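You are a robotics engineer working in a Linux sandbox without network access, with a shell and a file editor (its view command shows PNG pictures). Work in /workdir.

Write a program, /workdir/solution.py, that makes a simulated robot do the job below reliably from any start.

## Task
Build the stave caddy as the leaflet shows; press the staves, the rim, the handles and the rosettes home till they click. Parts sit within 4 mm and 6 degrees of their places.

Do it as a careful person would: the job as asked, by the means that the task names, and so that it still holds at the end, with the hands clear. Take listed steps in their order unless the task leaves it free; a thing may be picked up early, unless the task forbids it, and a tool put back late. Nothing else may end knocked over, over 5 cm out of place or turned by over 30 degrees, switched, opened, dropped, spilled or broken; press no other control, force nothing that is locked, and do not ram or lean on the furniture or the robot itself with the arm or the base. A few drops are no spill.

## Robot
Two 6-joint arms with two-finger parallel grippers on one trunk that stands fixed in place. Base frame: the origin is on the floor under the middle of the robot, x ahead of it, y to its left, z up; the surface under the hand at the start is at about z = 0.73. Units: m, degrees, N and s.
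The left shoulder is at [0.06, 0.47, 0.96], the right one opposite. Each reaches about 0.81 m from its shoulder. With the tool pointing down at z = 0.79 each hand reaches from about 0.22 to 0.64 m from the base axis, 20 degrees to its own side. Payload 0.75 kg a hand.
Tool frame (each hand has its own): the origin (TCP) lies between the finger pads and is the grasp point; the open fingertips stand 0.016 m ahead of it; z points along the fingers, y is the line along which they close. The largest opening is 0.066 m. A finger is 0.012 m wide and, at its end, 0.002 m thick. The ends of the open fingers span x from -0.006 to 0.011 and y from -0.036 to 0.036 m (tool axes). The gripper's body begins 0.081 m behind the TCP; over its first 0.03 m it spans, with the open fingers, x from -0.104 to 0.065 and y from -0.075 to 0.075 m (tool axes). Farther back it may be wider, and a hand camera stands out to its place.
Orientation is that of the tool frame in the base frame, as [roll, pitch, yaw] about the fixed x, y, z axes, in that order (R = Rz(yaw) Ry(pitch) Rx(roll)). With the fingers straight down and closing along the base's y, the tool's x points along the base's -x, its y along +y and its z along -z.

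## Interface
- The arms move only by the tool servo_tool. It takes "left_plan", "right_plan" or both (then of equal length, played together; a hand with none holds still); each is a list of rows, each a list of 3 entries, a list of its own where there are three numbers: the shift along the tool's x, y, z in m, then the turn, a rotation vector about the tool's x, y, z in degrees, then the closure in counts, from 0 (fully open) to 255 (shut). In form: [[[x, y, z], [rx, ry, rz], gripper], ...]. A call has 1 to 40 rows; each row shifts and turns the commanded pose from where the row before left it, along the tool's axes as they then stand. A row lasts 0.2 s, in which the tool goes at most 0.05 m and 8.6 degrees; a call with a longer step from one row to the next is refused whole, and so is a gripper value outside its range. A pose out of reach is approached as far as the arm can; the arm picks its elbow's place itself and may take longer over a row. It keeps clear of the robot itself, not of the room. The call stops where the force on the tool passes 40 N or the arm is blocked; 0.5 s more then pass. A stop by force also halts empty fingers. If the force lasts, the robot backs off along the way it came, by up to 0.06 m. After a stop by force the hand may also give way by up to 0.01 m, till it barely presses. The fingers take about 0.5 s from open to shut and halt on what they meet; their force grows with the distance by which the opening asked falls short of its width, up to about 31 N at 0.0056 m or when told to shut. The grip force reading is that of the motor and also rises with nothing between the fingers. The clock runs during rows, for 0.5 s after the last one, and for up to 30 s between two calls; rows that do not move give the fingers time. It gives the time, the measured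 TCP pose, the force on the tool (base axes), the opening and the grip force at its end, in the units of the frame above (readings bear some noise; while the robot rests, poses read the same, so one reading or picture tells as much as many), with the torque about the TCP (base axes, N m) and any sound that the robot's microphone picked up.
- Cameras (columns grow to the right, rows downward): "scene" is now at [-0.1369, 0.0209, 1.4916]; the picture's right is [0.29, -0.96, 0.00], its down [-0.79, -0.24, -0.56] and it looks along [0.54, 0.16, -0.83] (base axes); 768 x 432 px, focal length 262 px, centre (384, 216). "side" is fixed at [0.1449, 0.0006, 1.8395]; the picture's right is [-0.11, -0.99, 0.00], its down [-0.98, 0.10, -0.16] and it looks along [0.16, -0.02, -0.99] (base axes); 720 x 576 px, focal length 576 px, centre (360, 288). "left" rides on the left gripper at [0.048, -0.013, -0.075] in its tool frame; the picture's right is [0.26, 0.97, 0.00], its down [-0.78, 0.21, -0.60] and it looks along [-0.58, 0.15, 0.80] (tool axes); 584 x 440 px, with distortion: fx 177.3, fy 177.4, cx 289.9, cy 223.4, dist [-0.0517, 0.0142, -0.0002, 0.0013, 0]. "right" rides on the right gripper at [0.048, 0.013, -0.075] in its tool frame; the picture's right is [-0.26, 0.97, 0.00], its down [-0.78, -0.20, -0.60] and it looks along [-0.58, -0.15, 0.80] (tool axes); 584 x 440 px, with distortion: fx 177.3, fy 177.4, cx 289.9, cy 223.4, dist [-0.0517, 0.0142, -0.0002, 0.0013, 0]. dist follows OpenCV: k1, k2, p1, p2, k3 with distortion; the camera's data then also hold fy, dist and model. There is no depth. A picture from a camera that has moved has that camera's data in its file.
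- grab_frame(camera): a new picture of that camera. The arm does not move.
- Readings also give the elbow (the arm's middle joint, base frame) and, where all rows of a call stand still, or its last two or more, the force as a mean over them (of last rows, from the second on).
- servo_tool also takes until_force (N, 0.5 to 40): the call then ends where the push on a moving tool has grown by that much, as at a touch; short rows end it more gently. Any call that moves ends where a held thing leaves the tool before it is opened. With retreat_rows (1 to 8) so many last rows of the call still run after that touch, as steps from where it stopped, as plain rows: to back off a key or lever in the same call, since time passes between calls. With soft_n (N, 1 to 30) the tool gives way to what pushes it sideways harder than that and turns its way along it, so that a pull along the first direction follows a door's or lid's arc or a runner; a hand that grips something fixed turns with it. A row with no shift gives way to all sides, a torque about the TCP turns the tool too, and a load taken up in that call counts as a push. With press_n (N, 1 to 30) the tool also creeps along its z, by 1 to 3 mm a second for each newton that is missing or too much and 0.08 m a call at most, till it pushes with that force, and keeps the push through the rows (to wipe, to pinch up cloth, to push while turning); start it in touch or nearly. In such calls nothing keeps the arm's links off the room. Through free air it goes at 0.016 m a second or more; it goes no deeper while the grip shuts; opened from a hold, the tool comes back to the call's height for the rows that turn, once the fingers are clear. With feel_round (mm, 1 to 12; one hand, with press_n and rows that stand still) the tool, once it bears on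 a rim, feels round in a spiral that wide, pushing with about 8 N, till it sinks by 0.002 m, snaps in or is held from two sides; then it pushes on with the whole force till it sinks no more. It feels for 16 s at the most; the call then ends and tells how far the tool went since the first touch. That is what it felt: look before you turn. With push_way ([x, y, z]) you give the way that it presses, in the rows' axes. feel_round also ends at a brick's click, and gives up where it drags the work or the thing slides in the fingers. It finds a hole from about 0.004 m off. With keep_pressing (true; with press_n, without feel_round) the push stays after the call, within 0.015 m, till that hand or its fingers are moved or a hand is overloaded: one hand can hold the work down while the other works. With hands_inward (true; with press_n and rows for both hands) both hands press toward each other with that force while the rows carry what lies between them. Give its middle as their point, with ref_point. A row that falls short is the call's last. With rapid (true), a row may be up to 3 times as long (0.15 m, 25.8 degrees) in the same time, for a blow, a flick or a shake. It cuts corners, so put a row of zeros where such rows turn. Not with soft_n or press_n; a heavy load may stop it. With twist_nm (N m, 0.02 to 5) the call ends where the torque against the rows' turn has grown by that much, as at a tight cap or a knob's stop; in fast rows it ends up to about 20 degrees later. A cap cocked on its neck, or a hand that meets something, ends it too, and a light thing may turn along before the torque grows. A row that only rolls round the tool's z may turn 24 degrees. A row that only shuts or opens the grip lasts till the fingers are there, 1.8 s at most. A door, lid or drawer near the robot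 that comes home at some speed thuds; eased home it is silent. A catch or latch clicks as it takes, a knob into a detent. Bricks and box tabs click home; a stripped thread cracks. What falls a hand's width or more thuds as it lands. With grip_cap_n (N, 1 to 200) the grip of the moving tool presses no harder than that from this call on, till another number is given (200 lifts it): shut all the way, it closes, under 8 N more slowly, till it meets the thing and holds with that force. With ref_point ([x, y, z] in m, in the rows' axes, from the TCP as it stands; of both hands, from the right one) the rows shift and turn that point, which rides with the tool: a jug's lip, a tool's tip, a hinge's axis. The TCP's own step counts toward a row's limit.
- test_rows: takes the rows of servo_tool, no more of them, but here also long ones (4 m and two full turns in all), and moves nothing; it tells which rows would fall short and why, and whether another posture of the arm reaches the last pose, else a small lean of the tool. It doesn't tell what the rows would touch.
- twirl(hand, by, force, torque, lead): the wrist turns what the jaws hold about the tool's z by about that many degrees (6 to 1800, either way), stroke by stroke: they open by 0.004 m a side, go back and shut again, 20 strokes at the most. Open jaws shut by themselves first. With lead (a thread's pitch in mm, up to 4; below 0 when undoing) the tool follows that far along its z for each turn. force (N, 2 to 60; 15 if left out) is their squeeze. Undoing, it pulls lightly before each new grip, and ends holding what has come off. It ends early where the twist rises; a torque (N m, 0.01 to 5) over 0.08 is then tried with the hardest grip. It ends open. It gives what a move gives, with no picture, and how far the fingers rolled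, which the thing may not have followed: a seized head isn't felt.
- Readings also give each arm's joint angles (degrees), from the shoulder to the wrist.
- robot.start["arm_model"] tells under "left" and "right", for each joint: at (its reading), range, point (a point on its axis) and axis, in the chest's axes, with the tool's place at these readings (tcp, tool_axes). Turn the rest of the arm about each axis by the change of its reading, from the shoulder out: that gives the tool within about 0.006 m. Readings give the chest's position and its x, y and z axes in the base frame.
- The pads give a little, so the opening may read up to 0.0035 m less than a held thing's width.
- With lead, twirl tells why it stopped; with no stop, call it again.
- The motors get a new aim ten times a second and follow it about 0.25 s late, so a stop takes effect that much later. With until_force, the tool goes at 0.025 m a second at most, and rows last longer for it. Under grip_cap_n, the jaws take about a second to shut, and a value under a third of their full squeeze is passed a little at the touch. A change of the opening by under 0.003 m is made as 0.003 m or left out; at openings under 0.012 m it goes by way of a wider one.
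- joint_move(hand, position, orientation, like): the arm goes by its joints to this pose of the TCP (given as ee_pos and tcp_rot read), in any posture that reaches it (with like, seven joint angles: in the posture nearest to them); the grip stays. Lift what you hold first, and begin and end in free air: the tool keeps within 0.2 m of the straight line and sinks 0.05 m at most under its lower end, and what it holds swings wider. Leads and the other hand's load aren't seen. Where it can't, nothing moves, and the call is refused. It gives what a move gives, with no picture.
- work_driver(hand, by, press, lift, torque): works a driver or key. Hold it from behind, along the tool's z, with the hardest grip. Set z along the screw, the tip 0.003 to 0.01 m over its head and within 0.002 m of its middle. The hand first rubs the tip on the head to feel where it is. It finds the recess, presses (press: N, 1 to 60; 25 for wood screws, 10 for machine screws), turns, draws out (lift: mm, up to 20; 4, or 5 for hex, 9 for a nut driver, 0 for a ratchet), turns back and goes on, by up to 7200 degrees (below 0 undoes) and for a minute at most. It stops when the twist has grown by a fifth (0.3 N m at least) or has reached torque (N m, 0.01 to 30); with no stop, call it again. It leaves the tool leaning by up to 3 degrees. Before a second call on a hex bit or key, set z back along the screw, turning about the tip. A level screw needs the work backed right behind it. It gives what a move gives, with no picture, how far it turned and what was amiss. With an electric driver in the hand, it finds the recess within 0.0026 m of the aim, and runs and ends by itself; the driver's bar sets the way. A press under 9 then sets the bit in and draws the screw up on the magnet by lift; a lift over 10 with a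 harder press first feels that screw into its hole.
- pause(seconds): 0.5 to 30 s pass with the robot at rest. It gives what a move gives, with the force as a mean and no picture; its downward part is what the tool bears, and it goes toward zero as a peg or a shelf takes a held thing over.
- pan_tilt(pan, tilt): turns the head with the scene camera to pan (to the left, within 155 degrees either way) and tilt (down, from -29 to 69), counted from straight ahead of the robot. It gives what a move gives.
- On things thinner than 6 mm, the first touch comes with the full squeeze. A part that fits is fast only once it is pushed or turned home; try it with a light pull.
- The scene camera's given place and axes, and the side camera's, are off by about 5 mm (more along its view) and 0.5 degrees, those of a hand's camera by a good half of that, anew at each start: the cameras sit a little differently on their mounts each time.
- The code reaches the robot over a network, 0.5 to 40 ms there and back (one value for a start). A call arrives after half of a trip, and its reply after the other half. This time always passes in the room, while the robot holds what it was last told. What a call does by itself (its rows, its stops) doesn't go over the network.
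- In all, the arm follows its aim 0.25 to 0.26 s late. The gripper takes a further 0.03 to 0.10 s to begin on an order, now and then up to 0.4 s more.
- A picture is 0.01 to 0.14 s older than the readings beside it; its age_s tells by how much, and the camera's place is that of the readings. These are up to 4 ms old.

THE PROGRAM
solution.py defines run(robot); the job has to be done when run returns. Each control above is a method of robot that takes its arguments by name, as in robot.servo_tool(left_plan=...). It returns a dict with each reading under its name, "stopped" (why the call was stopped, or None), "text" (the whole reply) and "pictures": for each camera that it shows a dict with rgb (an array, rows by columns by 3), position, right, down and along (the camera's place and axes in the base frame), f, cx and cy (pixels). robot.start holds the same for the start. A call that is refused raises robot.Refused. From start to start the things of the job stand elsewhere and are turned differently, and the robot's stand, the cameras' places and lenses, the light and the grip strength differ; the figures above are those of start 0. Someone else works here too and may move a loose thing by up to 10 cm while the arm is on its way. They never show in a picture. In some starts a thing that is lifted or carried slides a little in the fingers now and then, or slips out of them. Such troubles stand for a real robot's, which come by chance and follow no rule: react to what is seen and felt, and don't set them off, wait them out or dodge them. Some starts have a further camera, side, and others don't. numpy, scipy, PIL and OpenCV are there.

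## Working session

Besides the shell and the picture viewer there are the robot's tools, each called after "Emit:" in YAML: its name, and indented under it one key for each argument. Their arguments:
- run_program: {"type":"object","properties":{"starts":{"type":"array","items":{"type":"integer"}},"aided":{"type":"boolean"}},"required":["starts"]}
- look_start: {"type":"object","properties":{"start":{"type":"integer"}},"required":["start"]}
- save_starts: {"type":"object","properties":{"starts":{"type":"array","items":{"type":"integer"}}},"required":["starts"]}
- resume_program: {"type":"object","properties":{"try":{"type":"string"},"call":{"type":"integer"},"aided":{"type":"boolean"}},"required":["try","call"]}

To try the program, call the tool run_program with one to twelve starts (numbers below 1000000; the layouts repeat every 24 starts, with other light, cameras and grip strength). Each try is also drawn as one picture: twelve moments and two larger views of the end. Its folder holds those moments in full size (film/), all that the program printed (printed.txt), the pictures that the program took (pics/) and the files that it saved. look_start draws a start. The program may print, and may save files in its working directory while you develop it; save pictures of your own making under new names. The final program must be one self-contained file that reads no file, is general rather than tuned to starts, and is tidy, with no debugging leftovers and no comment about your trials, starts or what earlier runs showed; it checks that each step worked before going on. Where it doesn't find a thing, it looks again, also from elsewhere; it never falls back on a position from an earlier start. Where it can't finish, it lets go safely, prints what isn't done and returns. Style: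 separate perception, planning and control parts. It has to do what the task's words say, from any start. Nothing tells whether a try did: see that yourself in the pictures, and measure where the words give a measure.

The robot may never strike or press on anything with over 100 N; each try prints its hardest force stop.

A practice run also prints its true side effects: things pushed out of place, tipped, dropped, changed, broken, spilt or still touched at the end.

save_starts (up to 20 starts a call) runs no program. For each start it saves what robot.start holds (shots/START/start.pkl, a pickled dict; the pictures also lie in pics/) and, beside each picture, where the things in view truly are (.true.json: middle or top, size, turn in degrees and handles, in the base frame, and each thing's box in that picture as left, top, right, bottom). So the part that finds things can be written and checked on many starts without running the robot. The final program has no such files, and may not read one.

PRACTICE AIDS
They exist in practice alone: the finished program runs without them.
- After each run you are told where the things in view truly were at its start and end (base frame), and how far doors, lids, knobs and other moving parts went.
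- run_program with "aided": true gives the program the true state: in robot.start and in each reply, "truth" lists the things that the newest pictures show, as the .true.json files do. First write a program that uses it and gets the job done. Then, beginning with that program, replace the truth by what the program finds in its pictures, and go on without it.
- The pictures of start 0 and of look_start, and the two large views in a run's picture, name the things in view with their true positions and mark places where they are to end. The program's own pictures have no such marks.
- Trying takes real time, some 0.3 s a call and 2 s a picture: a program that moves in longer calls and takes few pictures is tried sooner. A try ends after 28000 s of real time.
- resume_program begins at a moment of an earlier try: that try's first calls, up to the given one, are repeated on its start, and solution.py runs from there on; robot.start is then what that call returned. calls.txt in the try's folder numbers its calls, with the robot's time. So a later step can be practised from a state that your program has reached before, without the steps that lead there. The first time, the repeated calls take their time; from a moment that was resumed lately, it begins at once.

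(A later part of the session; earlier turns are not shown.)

```bash
cd /workdir/dev; cat src/60_plan.py src/70_job.py
```

```text
# ======================================================================================
# Planning
# ======================================================================================

SAFE_HEIGHT, TOP_HEIGHT = 0.875, 0.91
FINGERTIP = 16.6 * MM
# Cross-sections of a finger: z, the span of x, and the span of y from its inner face (mm).
FINGER_SECTIONS = np.array([(16.6, -6, 6, 0, 2), (5, -7, 10, 0, 7), (-10, -12, 14, 2, 14), (-26, -18, 18, 4, 22),
                            (-45, -25, 27, 6, 30), (-65, -30, 27, 6, 42)])
# The gripper's rail, its camera and what stands out behind: spans of x, y and z (mm).
BODY_BOXES = [((-30, 30), (-75, 75), (-111, -81)), ((0, 68), (-36, 36), (-120, -72)),
              ((-104, 0), (-36, 36), (-120, -81)), ((-45, 45), (-45, 45), (-220, -120))]


@functools.lru_cache(None)
def hand_points(width):
    """Points on the surface of a hand with this opening, in the tool frame."""
    points = []
    for z in np.r_[np.linspace(16.6, -14, 9), -20, -26, -35, -45, -55, -65]:
        x0, x1, y0, y1 = (np.interp(-z, -FINGER_SECTIONS[:, 0], column) for column in FINGER_SECTIONS.T[1:])
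        ring = [(x0, y0), (x0, (y0 + y1) / 2), (0.5 * x0, y1), (0, y1), (0.5 * x1, y1), (x1, (y0 + y1) / 2), (x1, y0), (0, y0)]
        points += [(x, side * (y + width / MM / 2), z) for x, y in ring for side in (-1, 1)]
    for box in BODY_BOXES:
        points += itertools.product(*(np.linspace(low, high, int((high - low) / 16) + 2) for low, high in box))
    return np.array(points) * MM


class Block:
    """Something to keep clear of: an upright prism with rounded corners, hollow if it has a wall."""

    def __init__(self, place, half, top, radius=0.0, wall=None):
        self.inward, self.half, self.top, self.radius, self.wall = inverse(place), half, top, radius, wall

    def distance(self, points):
        local = apply(self.inward, points)
        aside = box_distance(local[..., 0], local[..., 1], *self.half, self.radius)
        if self.wall:
            aside = np.abs(aside + self.wall / 2) - self.wall / 2
        above = points[..., 2] - self.top
        return np.hypot(np.maximum(aside, 0), np.maximum(above, 0)) + np.minimum(np.maximum(aside, above), 0)


def post(point, radius, top):
    return Block(pose(point), (radius, radius), top, radius)


PLATFORM_EDGE = 0.183
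PLATFORM = Block(pose(), (PLATFORM_EDGE, 0.7), 0.845)


def clearance(tool, width, blocks):
    points = apply(tool, hand_points(width))
    return min(block.distance(points).min() for block in [PLATFORM, *blocks])


def ease(chain, tool, width, blocks=(), lift=0.0):
    """How well a pose suits the arm, also when lifted: up to 1 with reach and room to spare, below 0 without."""
    reach = min(chain.margin(tool), chain.margin(shifted(tool, lift * UP)), 10) / 10
    if reach < -1:
        return reach - 10
    room = min(clearance(tool, width, blocks) / (6 * MM), 1)
    return 0.8 * min(reach, room) + 0.1 * (reach + room)


def best_transfer(chain, grips, width, starts, ends):
    """The easiest way to take a part from one place to another.

    grips are tool poses in the part's frame, each with a price. starts and ends each hold the part's
    poses that are as good as one another, the blocks there and the lift needed.
    Returns the ease, the grip and the part's poses at the start and at the end.
    """
    plans = []
    for grip, price in grips:
        chosen = [max(((ease(chain, place @ grip, width, blocks, lift) - 0.05 * twist(chain, place @ grip), place)
                       for place in places), key=lambda choice: choice[0]) for places, blocks, lift in (starts, ends)]
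        eases = [choice[0] for choice in chosen]
        plans.append((0.8 * min(eases) + 0.1 * sum(eases) - price, grip, chosen[0][1], chosen[1][1]))
    return max(plans, key=lambda plan: plan[0])


def twist(chain, tool):
    """How far the wrist is rolled, in quarter turns."""
    return np.abs(chain.solve(tool)[[3, 5]]).sum() / 90


def either_way(place):
    return [place, place @ flat_pose(0, 0, 0, 180)]


def any_way(place):
    return [place @ flat_pose(0, 0, 0, yaw) for yaw in range(0, 360, 10)]


def grip_at(place, rotation, point):
    """The tool pose with this rotation that has a point of the tool at a place."""
    return pose(place - rotation @ point, rotation)


def lowest_corner(lean):
    """The fingertips' lowest point in a hand that leans."""
    return np.array([6 * MM * np.clip(lean / 3, -1, 1), 0, FINGERTIP])


def viewpoint(chain, target, distance, turn=0.0, lean=0.0, side=0.0, floor=SAFE_HEIGHT):
    """A tool pose from which the camera has the target in its clear view; None if there is none."""
    out = bearing(target - chain.shoulder)
    for back, extra in itertools.product((0, 0.03, 0.06, 0.1), sorted(range(-32, 60, 4), key=lambda e: abs(e - 1))):
        rotation = from_rotvec(side * heading(out)) @ hand_down(out + turn, lean + extra, out)
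        eye = target - (distance + back) * rotation @ unit([-0.1, 0, 1])
        tool = pose(eye - rotation @ chain.mount()[:3, 3], rotation)
        if tool[2, 3] > floor and eye[0] > 0.2 and chain.margin(tool) > 3:
            return tool
    return None


def work_spot(points, room, base):
    """Where both arms reach the base best, and a spot farther out for turning it on the way."""
    labels, _ = ndimage.label(room > 0.04)
    own = labels == labels.ravel()[np.linalg.norm((points - base[:3, 3])[..., :2], axis=-1).argmin()]

    def nearest(ideal, wanted):
        cost = np.linalg.norm(points[..., :2] - ideal, axis=-1) + 3 * np.maximum(wanted - room, 0) + ~own
        return flat_pose(*points.reshape(-1, 3)[cost.argmin(), :2], BASE_TOP, -10)

    spot = nearest((0.31, -0.02), 0.072)
    return spot, nearest(spot[:2, 3] + (0.09, 0), 0.088)


def plan_haul(chain, start, end):
    """Merit, grip and opening for hauling the base by two fingertips set into two of its holes."""
    plans = []
    for (a, b), lean in itertools.product(itertools.permutations(STAVE_HOLES, 2), (41, 36, 31)):
        width = round(np.linalg.norm(b - a) - 2 * MM, 4)
        if 0.03 < width < 0.06:
            grip = grip_at((a + b) / 2, hand_down(bearing(b - a) - 90, lean), lowest_corner(lean))
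            tools = [blend(start, end, share) @ grip for share in (0, 0.5, 1)]
            worst = min(ease(chain, tool, width, lift=0.03) for tool in tools)
            price = (41 - lean) / 40 + 0.3 * (width < 0.05) + 0.1 * max(twist(chain, tool) for tool in tools)
            plans.append((min(worst, 0.6) - price, grip, width))
    return max(plans, key=lambda plan: plan[0])


def pad_grips():
    """Grips across the pad's width, with the fingertips just above its underside."""
    return [(grip_at(np.array([x, 0, 3]) * MM, hand_down(0, lean), lowest_corner(lean)), abs(lean) / 150 + abs(x) / 100)
            for x in (0, -12, 12, -24, 24) for lean in range(-30, 31, 6)]


def band_grips():
    """Grips of a band's long wall that come between two staves and have its nearer end under the camera."""
    return [(grip_at(np.array([x, 48, 4.5]) * MM, hand_down(yaw, lean), lowest_corner(lean) * [0.5, 0, 1]), abs(lean) / 100)
            for x, yaw in ((-18, 0), (18, 180)) for lean in range(-32, 41, 8)]


def rim_grips():
    """Grips across a long bar of the rim, with the fingertips just above its underside."""
    return [(grip_at(np.array([0, 40.5, -9]) * MM, hand_down(yaw, lean), lowest_corner(lean)), abs(lean) / 100)
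            for yaw in (0, 180) for lean in range(-32, 41, 8)]


def handle_grips():
    """Grips of a handle's faces, with the fingertips just above its underside."""
    return [(grip_at(4 * MM * UP, hand_down(0, lean), lowest_corner(lean)), abs(lean) / 100) for lean in range(-24, 33, 8)]


def rosette_grips():
    """Grips across a rosette's petals."""
    return [(grip_at((ROSETTE_PIN + 3 * MM) * UP, hand_down(0, lean), lowest_corner(lean) * [0.5, 0, 1]), abs(lean) / 100)
            for lean in range(-24, 33, 8)]


def stave_grip(chain, stations):
    """Tool poses, with one lean, for holding a stave by its top; stations hold top, opening, blocks and lift."""
    plans = []
    for lean in range(10, 46, 5):
        chosen = []
        for top, width, blocks, lift in stations:
            tools = [(pose(top - 5 * MM * UP, hand_down(bearing(top - chain.shoulder) + turn, lean)), abs(turn) / 150)
                     for turn in range(-36, 37, 9)]
            chosen.append(max(((ease(chain, tool, width, blocks, lift) - price, tool) for tool, price in tools),
                              key=lambda choice: choice[0]))
        plans.append((min(choice[0] for choice in chosen) - abs(lean - 15) / 100, [choice[1] for choice in chosen]))
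    return max(plans, key=lambda plan: plan[0])


def easiest(chain, tools, width, blocks=(), lift=0.06):
    """Of some tool poses, the one that suits the arm best."""
    return max(tools, key=lambda tool: ease(chain, tool, width, blocks, lift) - 0.15 * twist(chain, tool))


def holding_pose(chain, top, load, blocks):
    """The tool pose for holding a stave upright with its top at a place."""
    tools = [flat_pose(*top - STAVE_LENGTH * UP, yaw) @ inverse(load) for yaw in range(0, 360, 9)]
    return easiest(chain, tools, 0.02, blocks, 0.11)


def tapping_pose(chain, point, blocks):
    """The tool pose for pressing on a point with the shut fingertips, and the point of the tool that presses."""
    out = bearing(point - chain.shoulder)
    plans = []
    for turn, lean in itertools.product(range(-60, 61, 15), range(0, 41, 8)):
        tip = lowest_corner(lean) * [0.6, 0, 1]
        tool = grip_at(point, hand_down(out + turn, lean), tip)
        easy = ease(chain, shifted(tool, 6 * MM * UP), 0.0, blocks, 0.03)
        plans.append((easy - 0.15 * twist(chain, tool) - lean / 150, tool, tip))
    return max(plans, key=lambda plan: plan[0])[1:]


# ======================================================================================
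# The job: what is known of the table, and finding things on it
# ======================================================================================

# Distance, turn, lean and side lean of the views in which an arm learns its offsets.
LEARNING_VIEWS = [(0.22, 0, 0, 0), (0.21, -45, 10, 0), (0.21, 0, 10, -22), (0.21, 45, 10, 0), (0.21, 0, 10, 22),
                  (0.24, 0, 35, 0), (0.28, 20, 0, 0)]
PLATE_HEIGHTS = {"base": BASE_TOP, "rim": TRAY + RIM_THICKNESS}
MIDDLE_SPOTS = [(0.44, 0.0), (0.32, 0.0), (0.55, 0.0), (0.44, 0.12), (0.44, -0.12)]
LEFT_SPOTS = [(0.43, 0.28), (0.33, 0.22), (0.53, 0.2), (0.56, 0.38), (0.33, 0.4), (0.25, 0.28), (0.45, 0.48), (0.62, 0.28)]
RIGHT_SPOTS = [(0.33, -0.22), (0.25, -0.25), (0.43, -0.25), (0.33, -0.4), (0.45, -0.42), (0.23, -0.42), (0.33, -0.1),
               (0.55, -0.3), (0.55, -0.48), (0.33, -0.58)]


class Scout:
    """Looks for the parts with the hands' cameras and remembers where they are."""

    def __init__(self, robot):
        self.left, self.right = Arm(robot, "left"), Arm(robot, "right")
        self.records, self.outlines, self.table_views = [], {}, []
        self.places, self.rosettes = {}, []
        self.looks, self.layers, self.rimmed, self.handles = 0, 0, False, []
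        self.floor, self.on_rim = SAFE_HEIGHT, []
        self.standing = np.zeros(len(STAVE_HOLES), bool)
        self.racked = np.ones(len(RACK_PLACES), bool)

    def home(self, arm):
        return pose((0.33, -0.36 * arm.chain.side, 1.0), hand_down(20 * arm.chain.side))

    def park(self, arm):
        if gap(arm.target, self.home(arm))[0] > 0.02:
            arm.travel(self.home(arm), 0.94)

    def look_at(self, arm, target, *how):
        """Pictures the target; None if the arm cannot get such a view."""
        floor = self.crossing(arm)
        tool = viewpoint(arm.chain, np.asarray(target, float), *how, floor=floor)
        if tool is None:
            return None
        arm.travel(tool, floor)
        return arm.past_load(arm.look())

    def crossing(self, arm):
        """The height at which a hand, with what it holds, clears all that is on the table."""
        return max(self.floor, self.floor - FINGERTIP - 5 * MM + arm.overhang())

    def sweep(self, arm, spots):
        """Overviews of these spots of the table, one after the other."""
        for (x, y), turn in zip(spots, itertools.cycle((0, -30, 25))):
            view = self.look_at(arm, (x, y, TRAY), 0.3, turn)
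            if view is not None:
                yield view, (x, y)

    def near(self, arm, place, spots):
        """Views of a place: two close ones, then overviews about it and of other spots."""
        for _ in range(2):
            self.looks += 1
            turn = (0, 30, -30)[self.looks % 3]
            view = self.look_at(arm, place - (0, 0.12 * arm.chain.side * arm.holds, 0), 0.22, turn)
            if view is not None:
                yield view, place[:2]
        around = [place[:2] + shift for shift in ((0, 0), (0.08, 0), (0, 0.1), (0, -0.1))]
        yield from self.sweep(arm, around + spots)

    def learn(self, arm, name, spots, views):
        """Finds a plate and pictures it from several sides, for the arm's calibration."""
        z, taken = PLATE_HEIGHTS[name], []
        for view, _ in self.sweep(arm, spots):
            taken.append(view)
            sighting = sight_plates(view, z).get(name)
            if sighting:
                break
        else:
            raise Trouble("the %s is not to be seen" % name)
        self.records.append((arm.chain, name, z, sighting))
        for how in views:
            view = self.look_at(arm, sighting.plate[:3, 3], *how)
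            if view is not None:
                taken.append(view)
                found = sight_plates(view, z).get(name)
                if found:
                    sighting = found
                    self.records.append((arm.chain, name, z, found))
        if arm.chain not in self.outlines:
            arm.chain.mount_error, self.outlines[arm.chain] = sight_fingers(arm.chain, taken)
        plates = calibrate(self.records, self.outlines)
        for (_, kind, height, _), plate in zip(self.records, plates):
            self.places[kind] = levelled(plate, height)
        self.table_views += [(arm.chain, view) for view in taken]
        for chain, view in self.table_views:
            view.camera = chain.true_pose(view.joints) @ chain.mount()

    def get_ready(self):
        """Calibrates both arms on the base and the rim, and finds the stave rack."""
        for arm in (self.left, self.right):
            arm.jump(self.home(arm))
        self.learn(self.left, "base", MIDDLE_SPOTS, LEARNING_VIEWS)
        self.park(self.left)
        self.learn(self.right, "base", [self.places["base"][:2, 3]] + MIDDLE_SPOTS, LEARNING_VIEWS)
        self.learn(self.right, "rim", RIGHT_SPOTS, LEARNING_VIEWS[:4])
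        self.seek_rack()
        for _, view in self.table_views[-4:]:
            self.note_rosettes(view)

    def seek_rack(self):
        """Finds the stave rack, starting behind the rim."""
        for spot in [self.places["rim"][:2, 3] + (0.2, -0.07), (0.5, -0.3), (0.6, -0.3), (0.5, -0.4), (0.5, -0.2)]:
            views = [self.look_at(self.right, (*spot, 0.78), 0.24, turn, 15) for turn in (-25, 25)]
            views = [view for view in views if view is not None]
            if views:
                rack, scores = find_rack(views, spot)
                note("rack", rack[:2, 3], scores)
                if np.median(scores) > 0.15:
                    self.places["rack"] = rack
                    self.note_rosettes(views[0])
                    return
        raise Trouble("the staves are not to be seen")

    def note_rosettes(self, view):
        """Notes the rosettes that a view shows on or about the right tray, and returns them."""
        seen = find_rosettes(view, apply(self.places["rack"], TRAY_MIDDLE), 0.26, TRAY)
        self.rosettes = seen + [old for old in self.rosettes if all(gap(old, new)[0] > 0.02 for new in seen)]
        return seen

    def layer_height(self, more=0):
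        return BASE_TOP + (self.layers + more) * BAND_HEIGHT

    def rim_seat(self, above=0.0):
        return levelled(self.places["base"], STAVE_TOP + above)

    def caddy_guesses(self, view):
        """Poses at which the view may show the base, beginning with the known one."""
        known = self.places["base"]
        yield known
        if self.rimmed:
            yield from rim_guesses(view, known[:2, 3], 0.22, STAVE_TOP)
        yield from find_pads(view, known[:2, 3], 0.2, BASE_TOP)
        if self.layers:
            yield from band_guesses(view, known[:2, 3], 0.25, self.layer_height(-1))
        sighting = sight_plates(view, BASE_TOP, least=7).get("base")
        if sighting:
            yield sighting.plate

    def spot_caddy(self, view):
        """Notes the base's pose if the view shows it; returns whether it does."""
        known, fits = self.places["base"], []
        for guess in self.caddy_guesses(view):
            guess = turned_like(levelled(guess, BASE_TOP), known)
            if self.rimmed:
                rim = levelled(guess, STAVE_TOP)
                hidden = view.behind([apply(rim, body) for body in self.on_rim])
                fits.append((*fit_rim(hidden, rim, (5, 5, 1.5, 0.3, 0.3, 3)), None))
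            else:
                fits.append(fit_caddy(view, guess, self.standing, self.layers))
            if fits[-1][1] > 0.72:
                break
        place, backing, each = max(fits, key=lambda fit: fit[1])
        note("caddy", (place - known)[:3, 3] / MM, wrap(yaw_of(place) - yaw_of(known)), [f[1] for f in fits], each)
        if backing > 0.53:
            self.places["base"], self.marks = levelled(place, BASE_TOP), each
        return backing > 0.53

    def seek_caddy(self, arm):
        """Finds the base where it was, or else near by; returns the view that shows it."""
        middle = self.places["base"][:3, 3] + 0.06 * self.rimmed * UP
        for view, _ in self.near(arm, middle, MIDDLE_SPOTS):
            if self.spot_caddy(view):
                return view
        raise Trouble("the base is not to be seen")

    def seek_pad(self):
        """Finds the pad in two views that agree, and notes the rosettes that they show."""
        arm = self.right
        start = self.places["pad"] if "pad" in self.places else self.places["rack"] @ flat_pose(-0.2, -0.09, 0, 0)
        for view, spot in self.near(arm, start[:3, 3], RIGHT_SPOTS + MIDDLE_SPOTS):
            for pad in find_pads(view, spot, 0.25, TRAY, ANY_LEVEL):
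                second = self.look_at(arm, pad[:3, 3], 0.19, -25)
                for again in find_pads(second, pad[:2, 3], 0.1, pad[2, 3], ANY_LEVEL) if second else []:
                    if np.linalg.norm((again - pad)[:2, 3]) < 0.012:
                        self.places["pad"] = fit_pad([view, second], again, ANY_LEVEL)[0]
                        self.note_rosettes(view)
                        return self.places["pad"]
        raise Trouble("the pad is not to be seen")

    def seek_band(self, colour):
        """Finds a band in two views that agree, and notes the other bands that they show."""
        arm = self.left
        start = self.places[colour][:3, 3] if colour in self.places else np.array([*LEFT_SPOTS[0], TRAY])
        for view, spot in self.near(arm, start, LEFT_SPOTS + MIDDLE_SPOTS):
            band = self.note_bands(view, spot).get(colour)
            second = None if band is None else self.look_at(arm, band[:3, 3], 0.22, -25)
            again = second and self.note_bands(second, band[:2, 3]).get(colour)
            if again is not None and gap(turned_like(again, band), band)[0] < 0.012:
                self.places[colour] = fit_band([view, second], again)[0]
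                return self.places[colour]
        raise Trouble("the %s band is not to be seen" % colour)

    def note_bands(self, view, middle):
        """Notes the loose bands that a view shows, and returns them by colour."""
        found = {colour: place for colour, place in find_bands(view, middle, 0.28, TRAY).items()
                 if gap(place, self.places["base"])[0] > 0.08}
        self.places.update(found)
        return found

    def seek_rim(self):
        for view, _ in self.near(self.right, self.places["rim"][:3, 3], RIGHT_SPOTS + MIDDLE_SPOTS):
            sighting = sight_plates(view, PLATE_HEIGHTS["rim"]).get("rim")
            if sighting:
                self.places["rim"] = levelled(sighting.plate, sighting.plate[2, 3])
                return self.places["rim"]
        raise Trouble("the rim is not to be seen")

    def seek_handle(self):
        """Finds a handle in its rack."""
        slots = [self.places["rack"] @ slot for slot in HANDLE_SLOTS]
        for view, _ in self.near(self.right, (self.places["rack"] @ HANDLE_RACK)[:3, 3], []):
            self.note_rosettes(view)
            for slot in slots:
                note("handle?", handle_shows(view, slot))
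                if handle_shows(view, slot) > 0.5:
                    return slot
        raise Trouble("no handle is to be seen")

    def seek_rosette(self):
        """Finds a loose rosette in two views that agree."""
        arm = self.right
        start = self.rosettes[0][:3, 3] if self.rosettes else apply(self.places["rack"], TRAY_MIDDLE)
        for view, _ in self.near(arm, start, RIGHT_SPOTS + MIDDLE_SPOTS):
            for rosette in self.note_rosettes(view):
                second = self.look_at(arm, rosette[:3, 3], 0.2, -30, 15)
                for again in find_rosettes(second, rosette[:2, 3], 0.04, TRAY) if second else []:
                    place, backing = fit_rosette([view, second], again, (4, 4, 6))
                    note("rosette", place[:3, 3] / MM, backing)
                    if backing > 0.45 and place[2, 3] < TRAY + 0.025:
                        self.rosettes = [other for other in self.rosettes if gap(other, place)[0] > 0.025]
                        return place
        raise Trouble("no rosette is to be seen")

    def band_blocks(self):
        """The bands that wait for their turn."""
        return [Block(self.places[colour], np.add(BAND_HALF, BAND_WALL / 2), TRAY + BAND_HEIGHT, BAND_CORNER, BAND_WALL)
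                for colour in BANDS[self.layers + 1:] if colour in self.places]

    def tray_blocks(self, without=None):
        """What stands on the right tray, but for the stave in one slot."""
        rack = self.places["rack"]
        blocks = [Block(rack, (0.035, 0.112), TRAY + RACK_HEIGHT), Block(rack @ ROSETTE_RACK, (0.012, 0.045), TRAY + 0.014),
                  Block(rack @ HANDLE_RACK, (0.047, 0.039), TRAY + (0.013 if len(self.handles) == 2 else 0.055))]
        blocks += [post(apply(rack, RACK_PLACES[slot]), STAVE_RADIUS, TRAY + STAVE_LENGTH)
                   for slot in np.flatnonzero(self.racked) if slot != without]
        return blocks + [post(rosette[:3, 3], ROSETTE_RADIUS, rosette[2, 3] + HEART_TOP) for rosette in self.rosettes]

    def caddy_blocks(self):
        """The caddy with its rim, and its handles."""
        rim = self.rim_seat()
        return [Block(rim, (0.072, 0.056), STAVE_TOP - 0.008)] + [Block(rim @ seat, (0.04, 0.005), STAVE_TOP + HANDLE_TOP)
                                                                  for seat in self.handles]

    def stave_blocks(self):
        return [post(hole, STAVE_RADIUS, STAVE_TOP) for hole in apply(self.places["base"], STAVE_HOLES[self.standing])]
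```

```bash
cd /workdir/dev; cat src/82_top.py src/90_run.py devlog.py e20.py h1.py off.py
```

```text
    # The rim

    def fit_on_rim(self):
        self.clicked = False
        self.persist(self.right, self.take_rim, self.put_rim, self.rim_sits)
        self.rimmed = True

    def take_rim(self, arm):
        rim = self.seek_rim()
        easy, grip, rim, _ = best_transfer(arm.chain, rim_grips(), 0.04, (either_way(rim), self.tray_blocks(), 0.1),
                                           (either_way(self.rim_seat()), [], 0.05))
        note("rim grip", rim[:3, 3] / MM, easy, 180 - tilt_of(grip), grip[:3, 3] / MM)
        arm.travel(shifted(rim @ grip, 0.05 * UP), self.floor, 0.05)
        seen, backing = fit_rim(arm.look(), rim, (6, 6, 3, 1, 1, 3))
        note("rim again", (seen - rim)[:3, 3] / MM, tilt_of(seen), backing)
        if backing < 0.5:
            raise Trouble("the rim is no longer where it was")
        self.close_on(arm, seen, grip, 0.04, 0.014, RIM_BODY)
        self.lift_clear(arm)

    def put_rim(self, arm):
        hand = inverse(arm.load)
        aside = pose((-0.04 * np.sign(hand[0, 0]), -0.085 * np.sign(hand[1, 3]), 0))
        seat = easiest(arm.chain, [seat @ hand for seat in either_way(self.rim_seat())], arm.width) @ arm.load
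        view = self.hover(arm, [shifted(seat, 0.04 * UP) @ aside])
        load, backing = fit_load(view, arm.tool, arm.load, rim_outline)
        if backing < 0.5:
            self.put_back(arm)
            raise Trouble("the rim is not to be seen in the fingers")
        arm.load = load
        self.confirm_caddy(arm, arm.past_load(view))
        tool = turned_like(self.rim_seat(RIM_THICKNESS), seat) @ inverse(load)
        arm.move(shifted(tool, 0.025 * UP), shifted(tool, 0.005 * UP))
        self.push_home(arm, tool, load[:3, 3], 4.5 * MM, 0.036)
        arm.rise(0.035)

    def rim_sits(self, arm):
        """Whether the rim is on the staves; if it has not clicked yet, both fingertips press it home."""
        for _ in range(3):
            arm.closure = 0
            view = self.look_at(arm, self.rim_seat()[:3, 3], 0.16) or arm.look()
            guesses = [self.rim_seat(), self.rim_seat(6 * MM)] + rim_guesses(view, self.rim_seat()[:2, 3], 0.2, STAVE_TOP)
            rim, backing = max((fit_rim(view, guess, (4, 4, 4, 2, 2, 2)) for guess in guesses), key=lambda fit: fit[1])
            note("rim on", (rim - self.rim_seat())[:3, 3] / MM, tilt_of(rim), backing, self.clicked)
            if backing < 0.6 or rim[2, 3] > STAVE_TOP + 9 * MM or tilt_of(rim) > 5:
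                return False
            self.places["base"] = turned_like(levelled(rim, BASE_TOP), self.places["base"])
            if self.clicked:
                return True
            plans = [(grip_at(rim[:3, 3], rim[:3, :3] @ hand_down(yaw, lean), lowest_corner(lean)), lean)
                     for yaw in (0, 180) for lean in range(-24, 41, 8)]
            tool, lean = max(plans, key=lambda plan: ease(arm.chain, plan[0], OPEN, lift=0.03) - abs(plan[1]) / 100)
            arm.travel(shifted(tool, 8 * MM * UP), self.floor, OPEN)
            arm.settle(shifted(tool, 6 * MM * UP), lowest_corner(lean), within=MM)
            arm.move(shifted(tool, -2 * MM * UP), stride=0.003, free=False)
            self.clicked = arm.press(tool, lowest_corner(lean), 31, STAVE_TOP - 6 * MM)
            arm.rise(0.03)
        return self.clicked

    # The handles

    def fit_on_handles(self):
        for self.seat in sorted(HANDLE_SEATS, key=lambda seat: -(self.rim_seat() @ seat)[0, 3]):
            self.clicked = False
            self.persist(self.right, self.take_handle, self.put_handle, self.handle_sits)
            self.handles.append(self.seat)
            self.on_rim.append(apply(self.seat, HANDLE_BODY))
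            checkpoint(self, "handle")

    def take_handle(self, arm):
        handle = self.seek_handle()
        easy, grip, handle, _ = best_transfer(arm.chain, handle_grips(), 0.03, (either_way(handle), [], 0.06),
                                              (either_way(self.rim_seat() @ self.seat), [], 0.06))
        note("handle grip", easy, 180 - tilt_of(grip))
        arm.travel(shifted(handle @ grip, 0.055 * UP), self.floor, 0.03)
        self.close_on(arm, handle, grip, 0.03, 0.045, [HANDLE_BODY])
        arm.rise(0.025)

    def put_handle(self, arm):
        self.floor = TOP_HEIGHT
        view = self.hover(arm, either_way(self.rim_seat(0.06) @ self.seat))
        self.confirm_caddy(arm, arm.past_load(view))
        hovering = arm.tool @ arm.load
        arm.move(turned_like(self.rim_seat(0.06) @ self.seat, hovering) @ inverse(arm.load))
        arm.move(turned_like(self.rim_seat(0.018) @ self.seat, hovering) @ inverse(arm.load))
        close = arm.look()
        self.spot_caddy(arm.past_load(close))
        arm.load = sight_held_handle([view, close], arm.tool, arm.load)
        tool = turned_like(self.rim_seat(HANDLE_PEG) @ self.seat, hovering) @ inverse(arm.load)
        self.push_home(arm, tool, arm.load[:3, 3], 4 * MM, 0.026)
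        arm.rise(0.055)

    def handle_sits(self, arm):
        """Whether a handle stands in its holes; one that has not clicked yet is pressed home."""
        for _ in range(3):
            arm.closure = 0
            view = self.seek_caddy(arm)
            seat = self.rim_seat() @ self.seat
            shares = [handle_shows(view, shifted(seat, above * UP)) for above in (0, 5 * MM)]
            note("handle on", shares, self.clicked)
            if self.clicked or max(shares) < 0.4:
                break
            top = apply(seat, (HANDLE_TOP + 4 * MM) * UP)
            self.clicked, _ = self.tap_home(arm, top, top, self.caddy_blocks(), 9 * MM)
        return self.clicked

    # The rosettes

    def fit_on_rosettes(self):
        for self.hole in ROSETTE_HOLES:
            self.clicked = False
            self.persist(self.right, self.take_rosette, self.put_rosette, self.rosette_sits)
            self.on_rim.append(ROSETTE_BODY + self.hole - ROSETTE_PIN * UP)
            checkpoint(self, "rosette")

    def rosette_place(self, above):
        """The pose of a rosette whose pin ends so far above the mouth of its hole."""
        return self.rim_seat(above) @ pose(self.hole)

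    def take_rosette(self, arm):
        rosette = self.seek_rosette()
        easy, grip, rosette, _ = best_transfer(arm.chain, rosette_grips(), 0.042,
                                               (any_way(rosette), self.tray_blocks() + self.caddy_blocks(), 0.06),
                                               (any_way(self.rosette_place(-ROSETTE_PIN)), self.caddy_blocks(), 0.06))
        note("rosette grip", easy, 180 - tilt_of(grip))
        arm.travel(shifted(rosette @ grip, 0.035 * UP), self.floor, 0.05)
        seen = find_rosettes(arm.look(), rosette[:2, 3], 0.035, rosette[2, 3])
        note("rosette again", [(s - rosette)[:3, 3] / MM for s in seen])
        if not seen or gap(seen[0], rosette)[0] > 0.012:
            raise Trouble("the rosette is no longer where it was")
        self.close_on(arm, pose(seen[0][:3, 3], rosette[:3, :3]), grip, 0.042, 0.014, [ROSETTE_BODY])
        if arm.width < 0.016:
            arm.grip(0.042)
            raise Trouble("the rosette has tipped in the fingers")
        arm.rise(0.03)

    def put_rosette(self, arm):
        tools = [place @ inverse(arm.load) for place in any_way(self.rosette_place(-ROSETTE_PIN))]
        rotation = easiest(arm.chain, tools, 0.04, self.caddy_blocks())[:3, :3]

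        def held_at(above):
            return grip_at(self.rosette_place(above)[:3, 3], rotation, arm.load[:3, 3])

        arm.travel(held_at(0.05), self.crossing(arm))
        self.confirm_caddy(arm, arm.past_load(arm.look()))
        arm.move(held_at(0.05), held_at(0.009))
        view = arm.look()
        self.spot_caddy(arm.past_load(view))
        load, backing = sight_held_rosette(view, arm.tool, arm.load)
        if backing < 0.45:
            self.put_back(arm)
            raise Trouble("the rosette is not to be seen in the fingers")
        arm.load = load
        self.push_home(arm, held_at(0), arm.load[:3, 3], 3 * MM, 0.04)
        arm.rise(0.03)

    def rosette_sits(self, arm):
        """Whether a rosette is in its hole; one that has not clicked yet is pressed home."""
        for _ in range(3):
            arm.closure = 0
            view = self.seek_caddy(arm)
            seat = self.rosette_place(-ROSETTE_PIN)
            seen = find_rosettes(view, seat[:2, 3], 0.03, seat[2, 3])
            note("rosette on", [(s - seat)[:3, 3] / MM for s in seen], self.clicked)
            if self.clicked or not seen:
                break
            top = apply(seat, (HEART_TOP + 3 * MM) * UP)
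            self.clicked, _ = self.tap_home(arm, top, top, self.caddy_blocks(), 9 * MM)
        return self.clicked

    def withdraw(self):
        """Sets down what is still held and takes both hands clear."""
        for arm, step in itertools.product((self.left, self.right), (self.back_off, self.put_back, self.park)):
            if step != self.put_back or arm.holds:
                with contextlib.suppress(Trouble, arm.robot.Refused):
                    step(arm)


def run(robot):
    job = Job(robot)
    steps = [("finding the kit", job.get_ready), ("bringing the base within reach", job.centre_base), ("the pad", job.lay_pad),
             ("the staves", job.set_staves), ("the bands", job.slip_on_bands), ("the rim", job.fit_on_rim),
             ("the handles", job.fit_on_handles), ("the rosettes", job.fit_on_rosettes)]
    for done, (name, step) in enumerate(steps):
        try:
            step()
        except (Trouble, robot.Refused) as trouble:
            print("Stopped, as %s. Not done: %s." % (trouble, ", ".join(name for name, _ in steps[done:])))
            break
    else:
        print("The caddy is built.")
    job.withdraw()

# ---------------- development harness (not part of the final program) ----------------
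import pickle, time, os, traceback
np.set_printoptions(suppress=True, linewidth=200, precision=2)
LOG = open("log.txt", "w")
REC = dict(calls=[], views=[], notes=[])
def log(*a):
    print("[%d]" % Spy.n, *a, file=LOG); LOG.flush()
class Spy:
    n = 0
    truth = {}
    def __init__(self, robot):
        self.r = robot; self.start = robot.start; self.Refused = robot.Refused
        Spy.truth = robot.start.get("truth"); Spy.last_truth = Spy.truth
    def __getattr__(self, name):
        def call(**kw):
            r = getattr(self.r, name)(**kw); Spy.n += 1
            if r.get("truth") and name == "grab_frame": Spy.last_truth = r["truth"]
            REC["calls"].append((Spy.n, name, {k: v for k, v in kw.items() if not k.endswith("_plan")}, {k: v for k, v in r.items() if k not in ("pictures",)}))
            extra = [l for l in r.get("text", "").split("\n") if l and not l.startswith(("left_", "right_", "time_s", "chest", "head pan", "right joints", "left joints", "stops so far")) and l.strip()]
            if name != "grab_frame" and extra: log("   >>", " | ".join(extra)[:300])
            return r
        return call
_look, _send = Arm.look, Arm.send
def look(self, *a, **k):
    v = _look(self, *a, **k); v.n = Spy.n; v.truth = Spy.last_truth
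    REC["views"].append(dict(n=Spy.n, hand=self.name, joints=v.joints, width=v.width, camera=v.camera, offsets=self.chain.offsets.copy(), mount=self.chain.mount_error.copy(), truth=Spy.last_truth))
    return v
def send(self, aims, *a, **k):
    try: _send(self, aims, *a, **k)
    finally: REC["notes"].append(("send", Spy.n, self.name, np.array(aims), self.aim.copy(), self.joints.copy(), self.goal.copy(), self.trail.copy(), self.trails.copy(), None, self.force.copy(), self.width))
Arm.look, Arm.send = look, send
def save_rec(): pickle.dump(REC, open("rec.pkl", "wb"))
def things(name, truth=None): return [t for t in (truth or Spy.last_truth or []) if name in t["name"]]

def checkpoint(job, tag):
    log("checkpoint", tag)
    if tag != "ready": job = copy.copy(job); job.table_views = []; job.records = []; job.outlines = {}
    class P(pickle.Pickler):
        def persistent_id(self, o): return "robot" if isinstance(o, Spy) else None
        def reducer_override(self, o):
            if isinstance(o, View): return (View.__new__, (View,), {k: ({} if k == "cache" else v.astype(np.uint8) if k in ("rgb", "free") else v) for k, v in o.__dict__.items()})
            return NotImplemented
    import sys, types
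    m = sys.modules.setdefault(__name__, types.ModuleType(__name__)); m.__dict__.update({k: v for k, v in globals().items() if isinstance(v, type)})
    with open("ck_%d.pkl" % Spy.n, "wb") as f: P(f).dump(job)
def restore(robot, path):
    class U(pickle.Unpickler):
        def persistent_load(self, i): return robot
        def find_class(self, m, n): return globals()[n] if n in globals() and isinstance(globals()[n], type) and not m.startswith(("numpy", "scipy")) else super().find_class(m, n)
    Spy.n = int(path.split("_")[-1][:-4])
    job = U(open(path, "rb")).load()
    for _, v in getattr(job, "table_views", []): v.rgb, v.free = v.rgb.astype(np.float32), v.free.astype(np.float32)
    fresh = Job(robot)
    for o, f in ((job, fresh), (job.left, fresh.left), (job.right, fresh.right)):
        for k, v in f.__dict__.items(): o.__dict__.setdefault(k, v)
    return job

def state(a, tag=""):
    T = a.tool; r = a.reply
    log(tag, "p", T[:3, 3] * 1000, "err", (T - a.target)[:3, 3] * 1000, "F", a.force, "w", round(a.width * 1000, 1), "side", a.side_push[:2])
def observe(arm, c, d=0.2, z=0.83):
    out = bearing(c - arm.chain.shoulder)
    for lean in range(70, 0, -3):
        T = pose(np.array([c[0], c[1], z]) - d * heading(out), hand_down(out, lean))
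        if arm.chain.margin(T) > 0: break
    log("observer lean", lean)
    arm.move(shifted(T, [0, 0, 0.05]), T)
def guarded(f):
    def run(robot):
        robot = Spy(robot)
        try: f(robot)
        except SystemError: log('END')
        except Exception:
            log(traceback.format_exc()); print(traceback.format_exc()[-120:])
        finally: save_rec()
    return run
def note(*w): log(*[round(float(x), 3) if isinstance(x, (float, np.floating)) else np.array(x) if isinstance(x, list) else x for x in w])
_sits = Job.band_sits
def band_sits(self, arm):
    r = _sits(self, arm)
    on = [t for t in things("band") if np.linalg.norm(t["centre"][:2] - self.places["base"][:2, 3]) < 0.04]
    if on or Spy.truth:
        good = len(on) == self.layers + 1 and all(t["tilt"] < 4 for t in on) and max(t["centre"][2] for t in on) < self.layer_height(1)
        log("TRUTH", r, good, [(t["centre"], t["yaw"], t["tilt"]) for t in on[-1:]] if not good else "")
        if not good and len(on) > self.layers: checkpoint(self, "hung"); raise RuntimeError("hung")
    return r
Job.band_sits = band_sits
_ck = checkpoint
def checkpoint(job, tag):
    if tag == "low": job.left.look()
    else: _ck(job, tag)
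_back = Job.back_off
def back_off(self, arm):
    _back(self, arm); checkpoint(self, "trouble")
Job.back_off = back_off
_lay = Job.lay_pad
def lay_pad(self): checkpoint(self, "centred"); _lay(self); checkpoint(self, "pad")
Job.lay_pad = lay_pad
_rim = Job.fit_on_rim
def fit_on_rim(self): _rim(self); checkpoint(self, "rim")
Job.fit_on_rim = fit_on_rim
TRIES = 7
run = guarded(run)
from off import *
import re,sys
ims=[]
for f in sorted(glob.glob('/workdir/runs/%s_*'%sys.argv[1])):
    log=open(f+'/log.txt').read(); R=rec(f); V=[d for d in R['views'] if d['hand']=='left']
    for m in re.finditer(r'\[(\d+)\] held band \[([^\n]*?)\] \[([^\n]*?)\]\n(?:(?!held band).)*?\[(\d+)\] set \[(.*?)\].*?TRUTH (\w+) (\w+)',log,re.S):
        n0,n=int(m.group(1)),int(m.group(4)); row=[]
        for d in ([d for d in V if d['n']==n0][0],[d for d in V if d['n']>n][0]):
            b=things('base',d['truth'])[0]; T=chain_of(d).true_pose(d['joints'])
            t=max((t for t in things('band',d['truth']) if np.linalg.norm(np.subtract(t['centre'],b['centre'])[:2])<0.06),key=lambda t:t['centre'][2])
            B=flat_pose(*b['centre'][:2],STAVE_TOP,b['yaw'])
            if apply(inverse(B),T[:3,3])[1]<0: B=B@flat_pose(0,0,0,180)
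            s=np.sign(apply(inverse(B),T[:3,3])[0])
            row.append('%s yaw %3.0f tilt %2d'%((apply(inverse(B),t['centre'])/MM*[s,1,1]).round(0),wrap(t['yaw']-b['yaw'],180)*s,t['tilt']))
        print(f[-2:],n,m.group(7),'held',np.array(m.group(2).split(),float).round(0),m.group(3),'set',np.array(m.group(5).split(),float).round(1),'| hover',row[0],'| low',row[1],'w%.1f'%(d['width']/MM))
        if m.group(7)=='False' or len(sys.argv)>2 and n in map(int,sys.argv[2:]):
            im=draw(load(f,d),scale=1)[:345]; cv2.putText(im,'%s %d'%(f[-7:],d['n']),(5,15),0,0.5,(0,255,255)); ims.append(im)
while len(ims)%3: ims.append(ims[0]*0)
if ims: cv2.imwrite('/workdir/v/a.png',np.vstack([np.hstack(ims[i:i+3]) for i in range(0,len(ims),3)]))
from lib import *
import pickle,json,glob,os,time
np.set_printoptions(suppress=True,linewidth=220,precision=2)
def rundir(r): return r if os.path.isdir(r) else sorted(glob.glob(f'/workdir/runs/{r}*'))[0]
import functools
@functools.lru_cache(64)
def rec(r):
    R=pickle.load(open(rundir(r)+'/rec.pkl','rb'))
    for h in ('left','right'):
        fs=sorted((f for f in glob.glob(f'{rundir(r)}/pics/*_{h}.png') if not os.path.basename(f).startswith('000')),key=lambda f:int(os.path.basename(f).split('_')[0]))
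        vs=[d for d in R['views'] if d['hand']==h]
        for d,f in zip(vs[::-1],fs[::-1]): d['file']=f
    return R
LENS=dict(f=177.3,fy=177.4,cx=289.9,cy=223.4,dist=[-0.0517,0.0142,-0.0002,0.0013,0])
import geo
_p=geo.start(0)['pictures']['right']; LENS={k:_p[k] for k in LENS}
def chain_of(d):
    ch=Chain(d['hand']); ch.offsets=d['offsets']; ch.mount_error=d['mount']; return ch
def load(r,d,ch=None):
    rgb=cv2.imread(d['file'])[...,::-1]
    ch=ch or chain_of(d)
    v=View(dict(LENS,rgb=rgb),ch.true_pose(d['joints'])@ch.mount(),d['joints'],d['width']); mask_fingers(v,ch.mount()); v.n=d['n']; v.truth=d.get('truth'); v.chain=ch; v.hand=d['hand']
    return v
def getview(r,n,ch=None): return load(r,[d for d in rec(r)['views'] if d['n']==n][0],ch)
def bgr(v): return np.ascontiguousarray(np.clip(v.rgb if hasattr(v,'rgb') else v,0,255).astype(np.uint8)[...,::-1])
def draw(v,pts=(),scale=2,colour=(0,255,0),im=None,r=1):
    if im is None: im=cv2.resize(bgr(v),None,fx=scale,fy=scale,interpolation=cv2.INTER_CUBIC)
    for u in v.project(np.asarray(pts).reshape(-1,3)) if len(pts) else []:
        if np.abs(u).max()<2000: cv2.circle(im,tuple(int(round(c*16)) for c in (u+0.5)*scale-0.5),r*16,colour,-1,cv2.LINE_AA,4)
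    return im
def ortho(v,frame,hx,hy,res=0.25e-3):
    xs=np.arange(-hx,hx,res)+res/2; ys=np.arange(-hy,hy,res)+res/2
    P=np.stack(np.broadcast_arrays(xs[None,:],-ys[:,None],0.),-1)
    u=v.project(apply(frame,P)).astype(np.float32)
    return cv2.remap(bgr(v),u,None,cv2.INTER_CUBIC)
from mont import mont
def things(name,truth): return [t for t in truth or [] if name in t['name']]
import lib as _lib
class _U(pickle.Unpickler):
    def persistent_load(self,i): return None
    def find_class(self,m,n): return getattr(_lib,n) if hasattr(_lib,n) and isinstance(getattr(_lib,n),type) and not m.startswith(('numpy','scipy')) else super().find_class(m,n)
def ck(r,n): return _U(open(rundir(r)+'/ck_%d.pkl'%n,'rb')).load()
```

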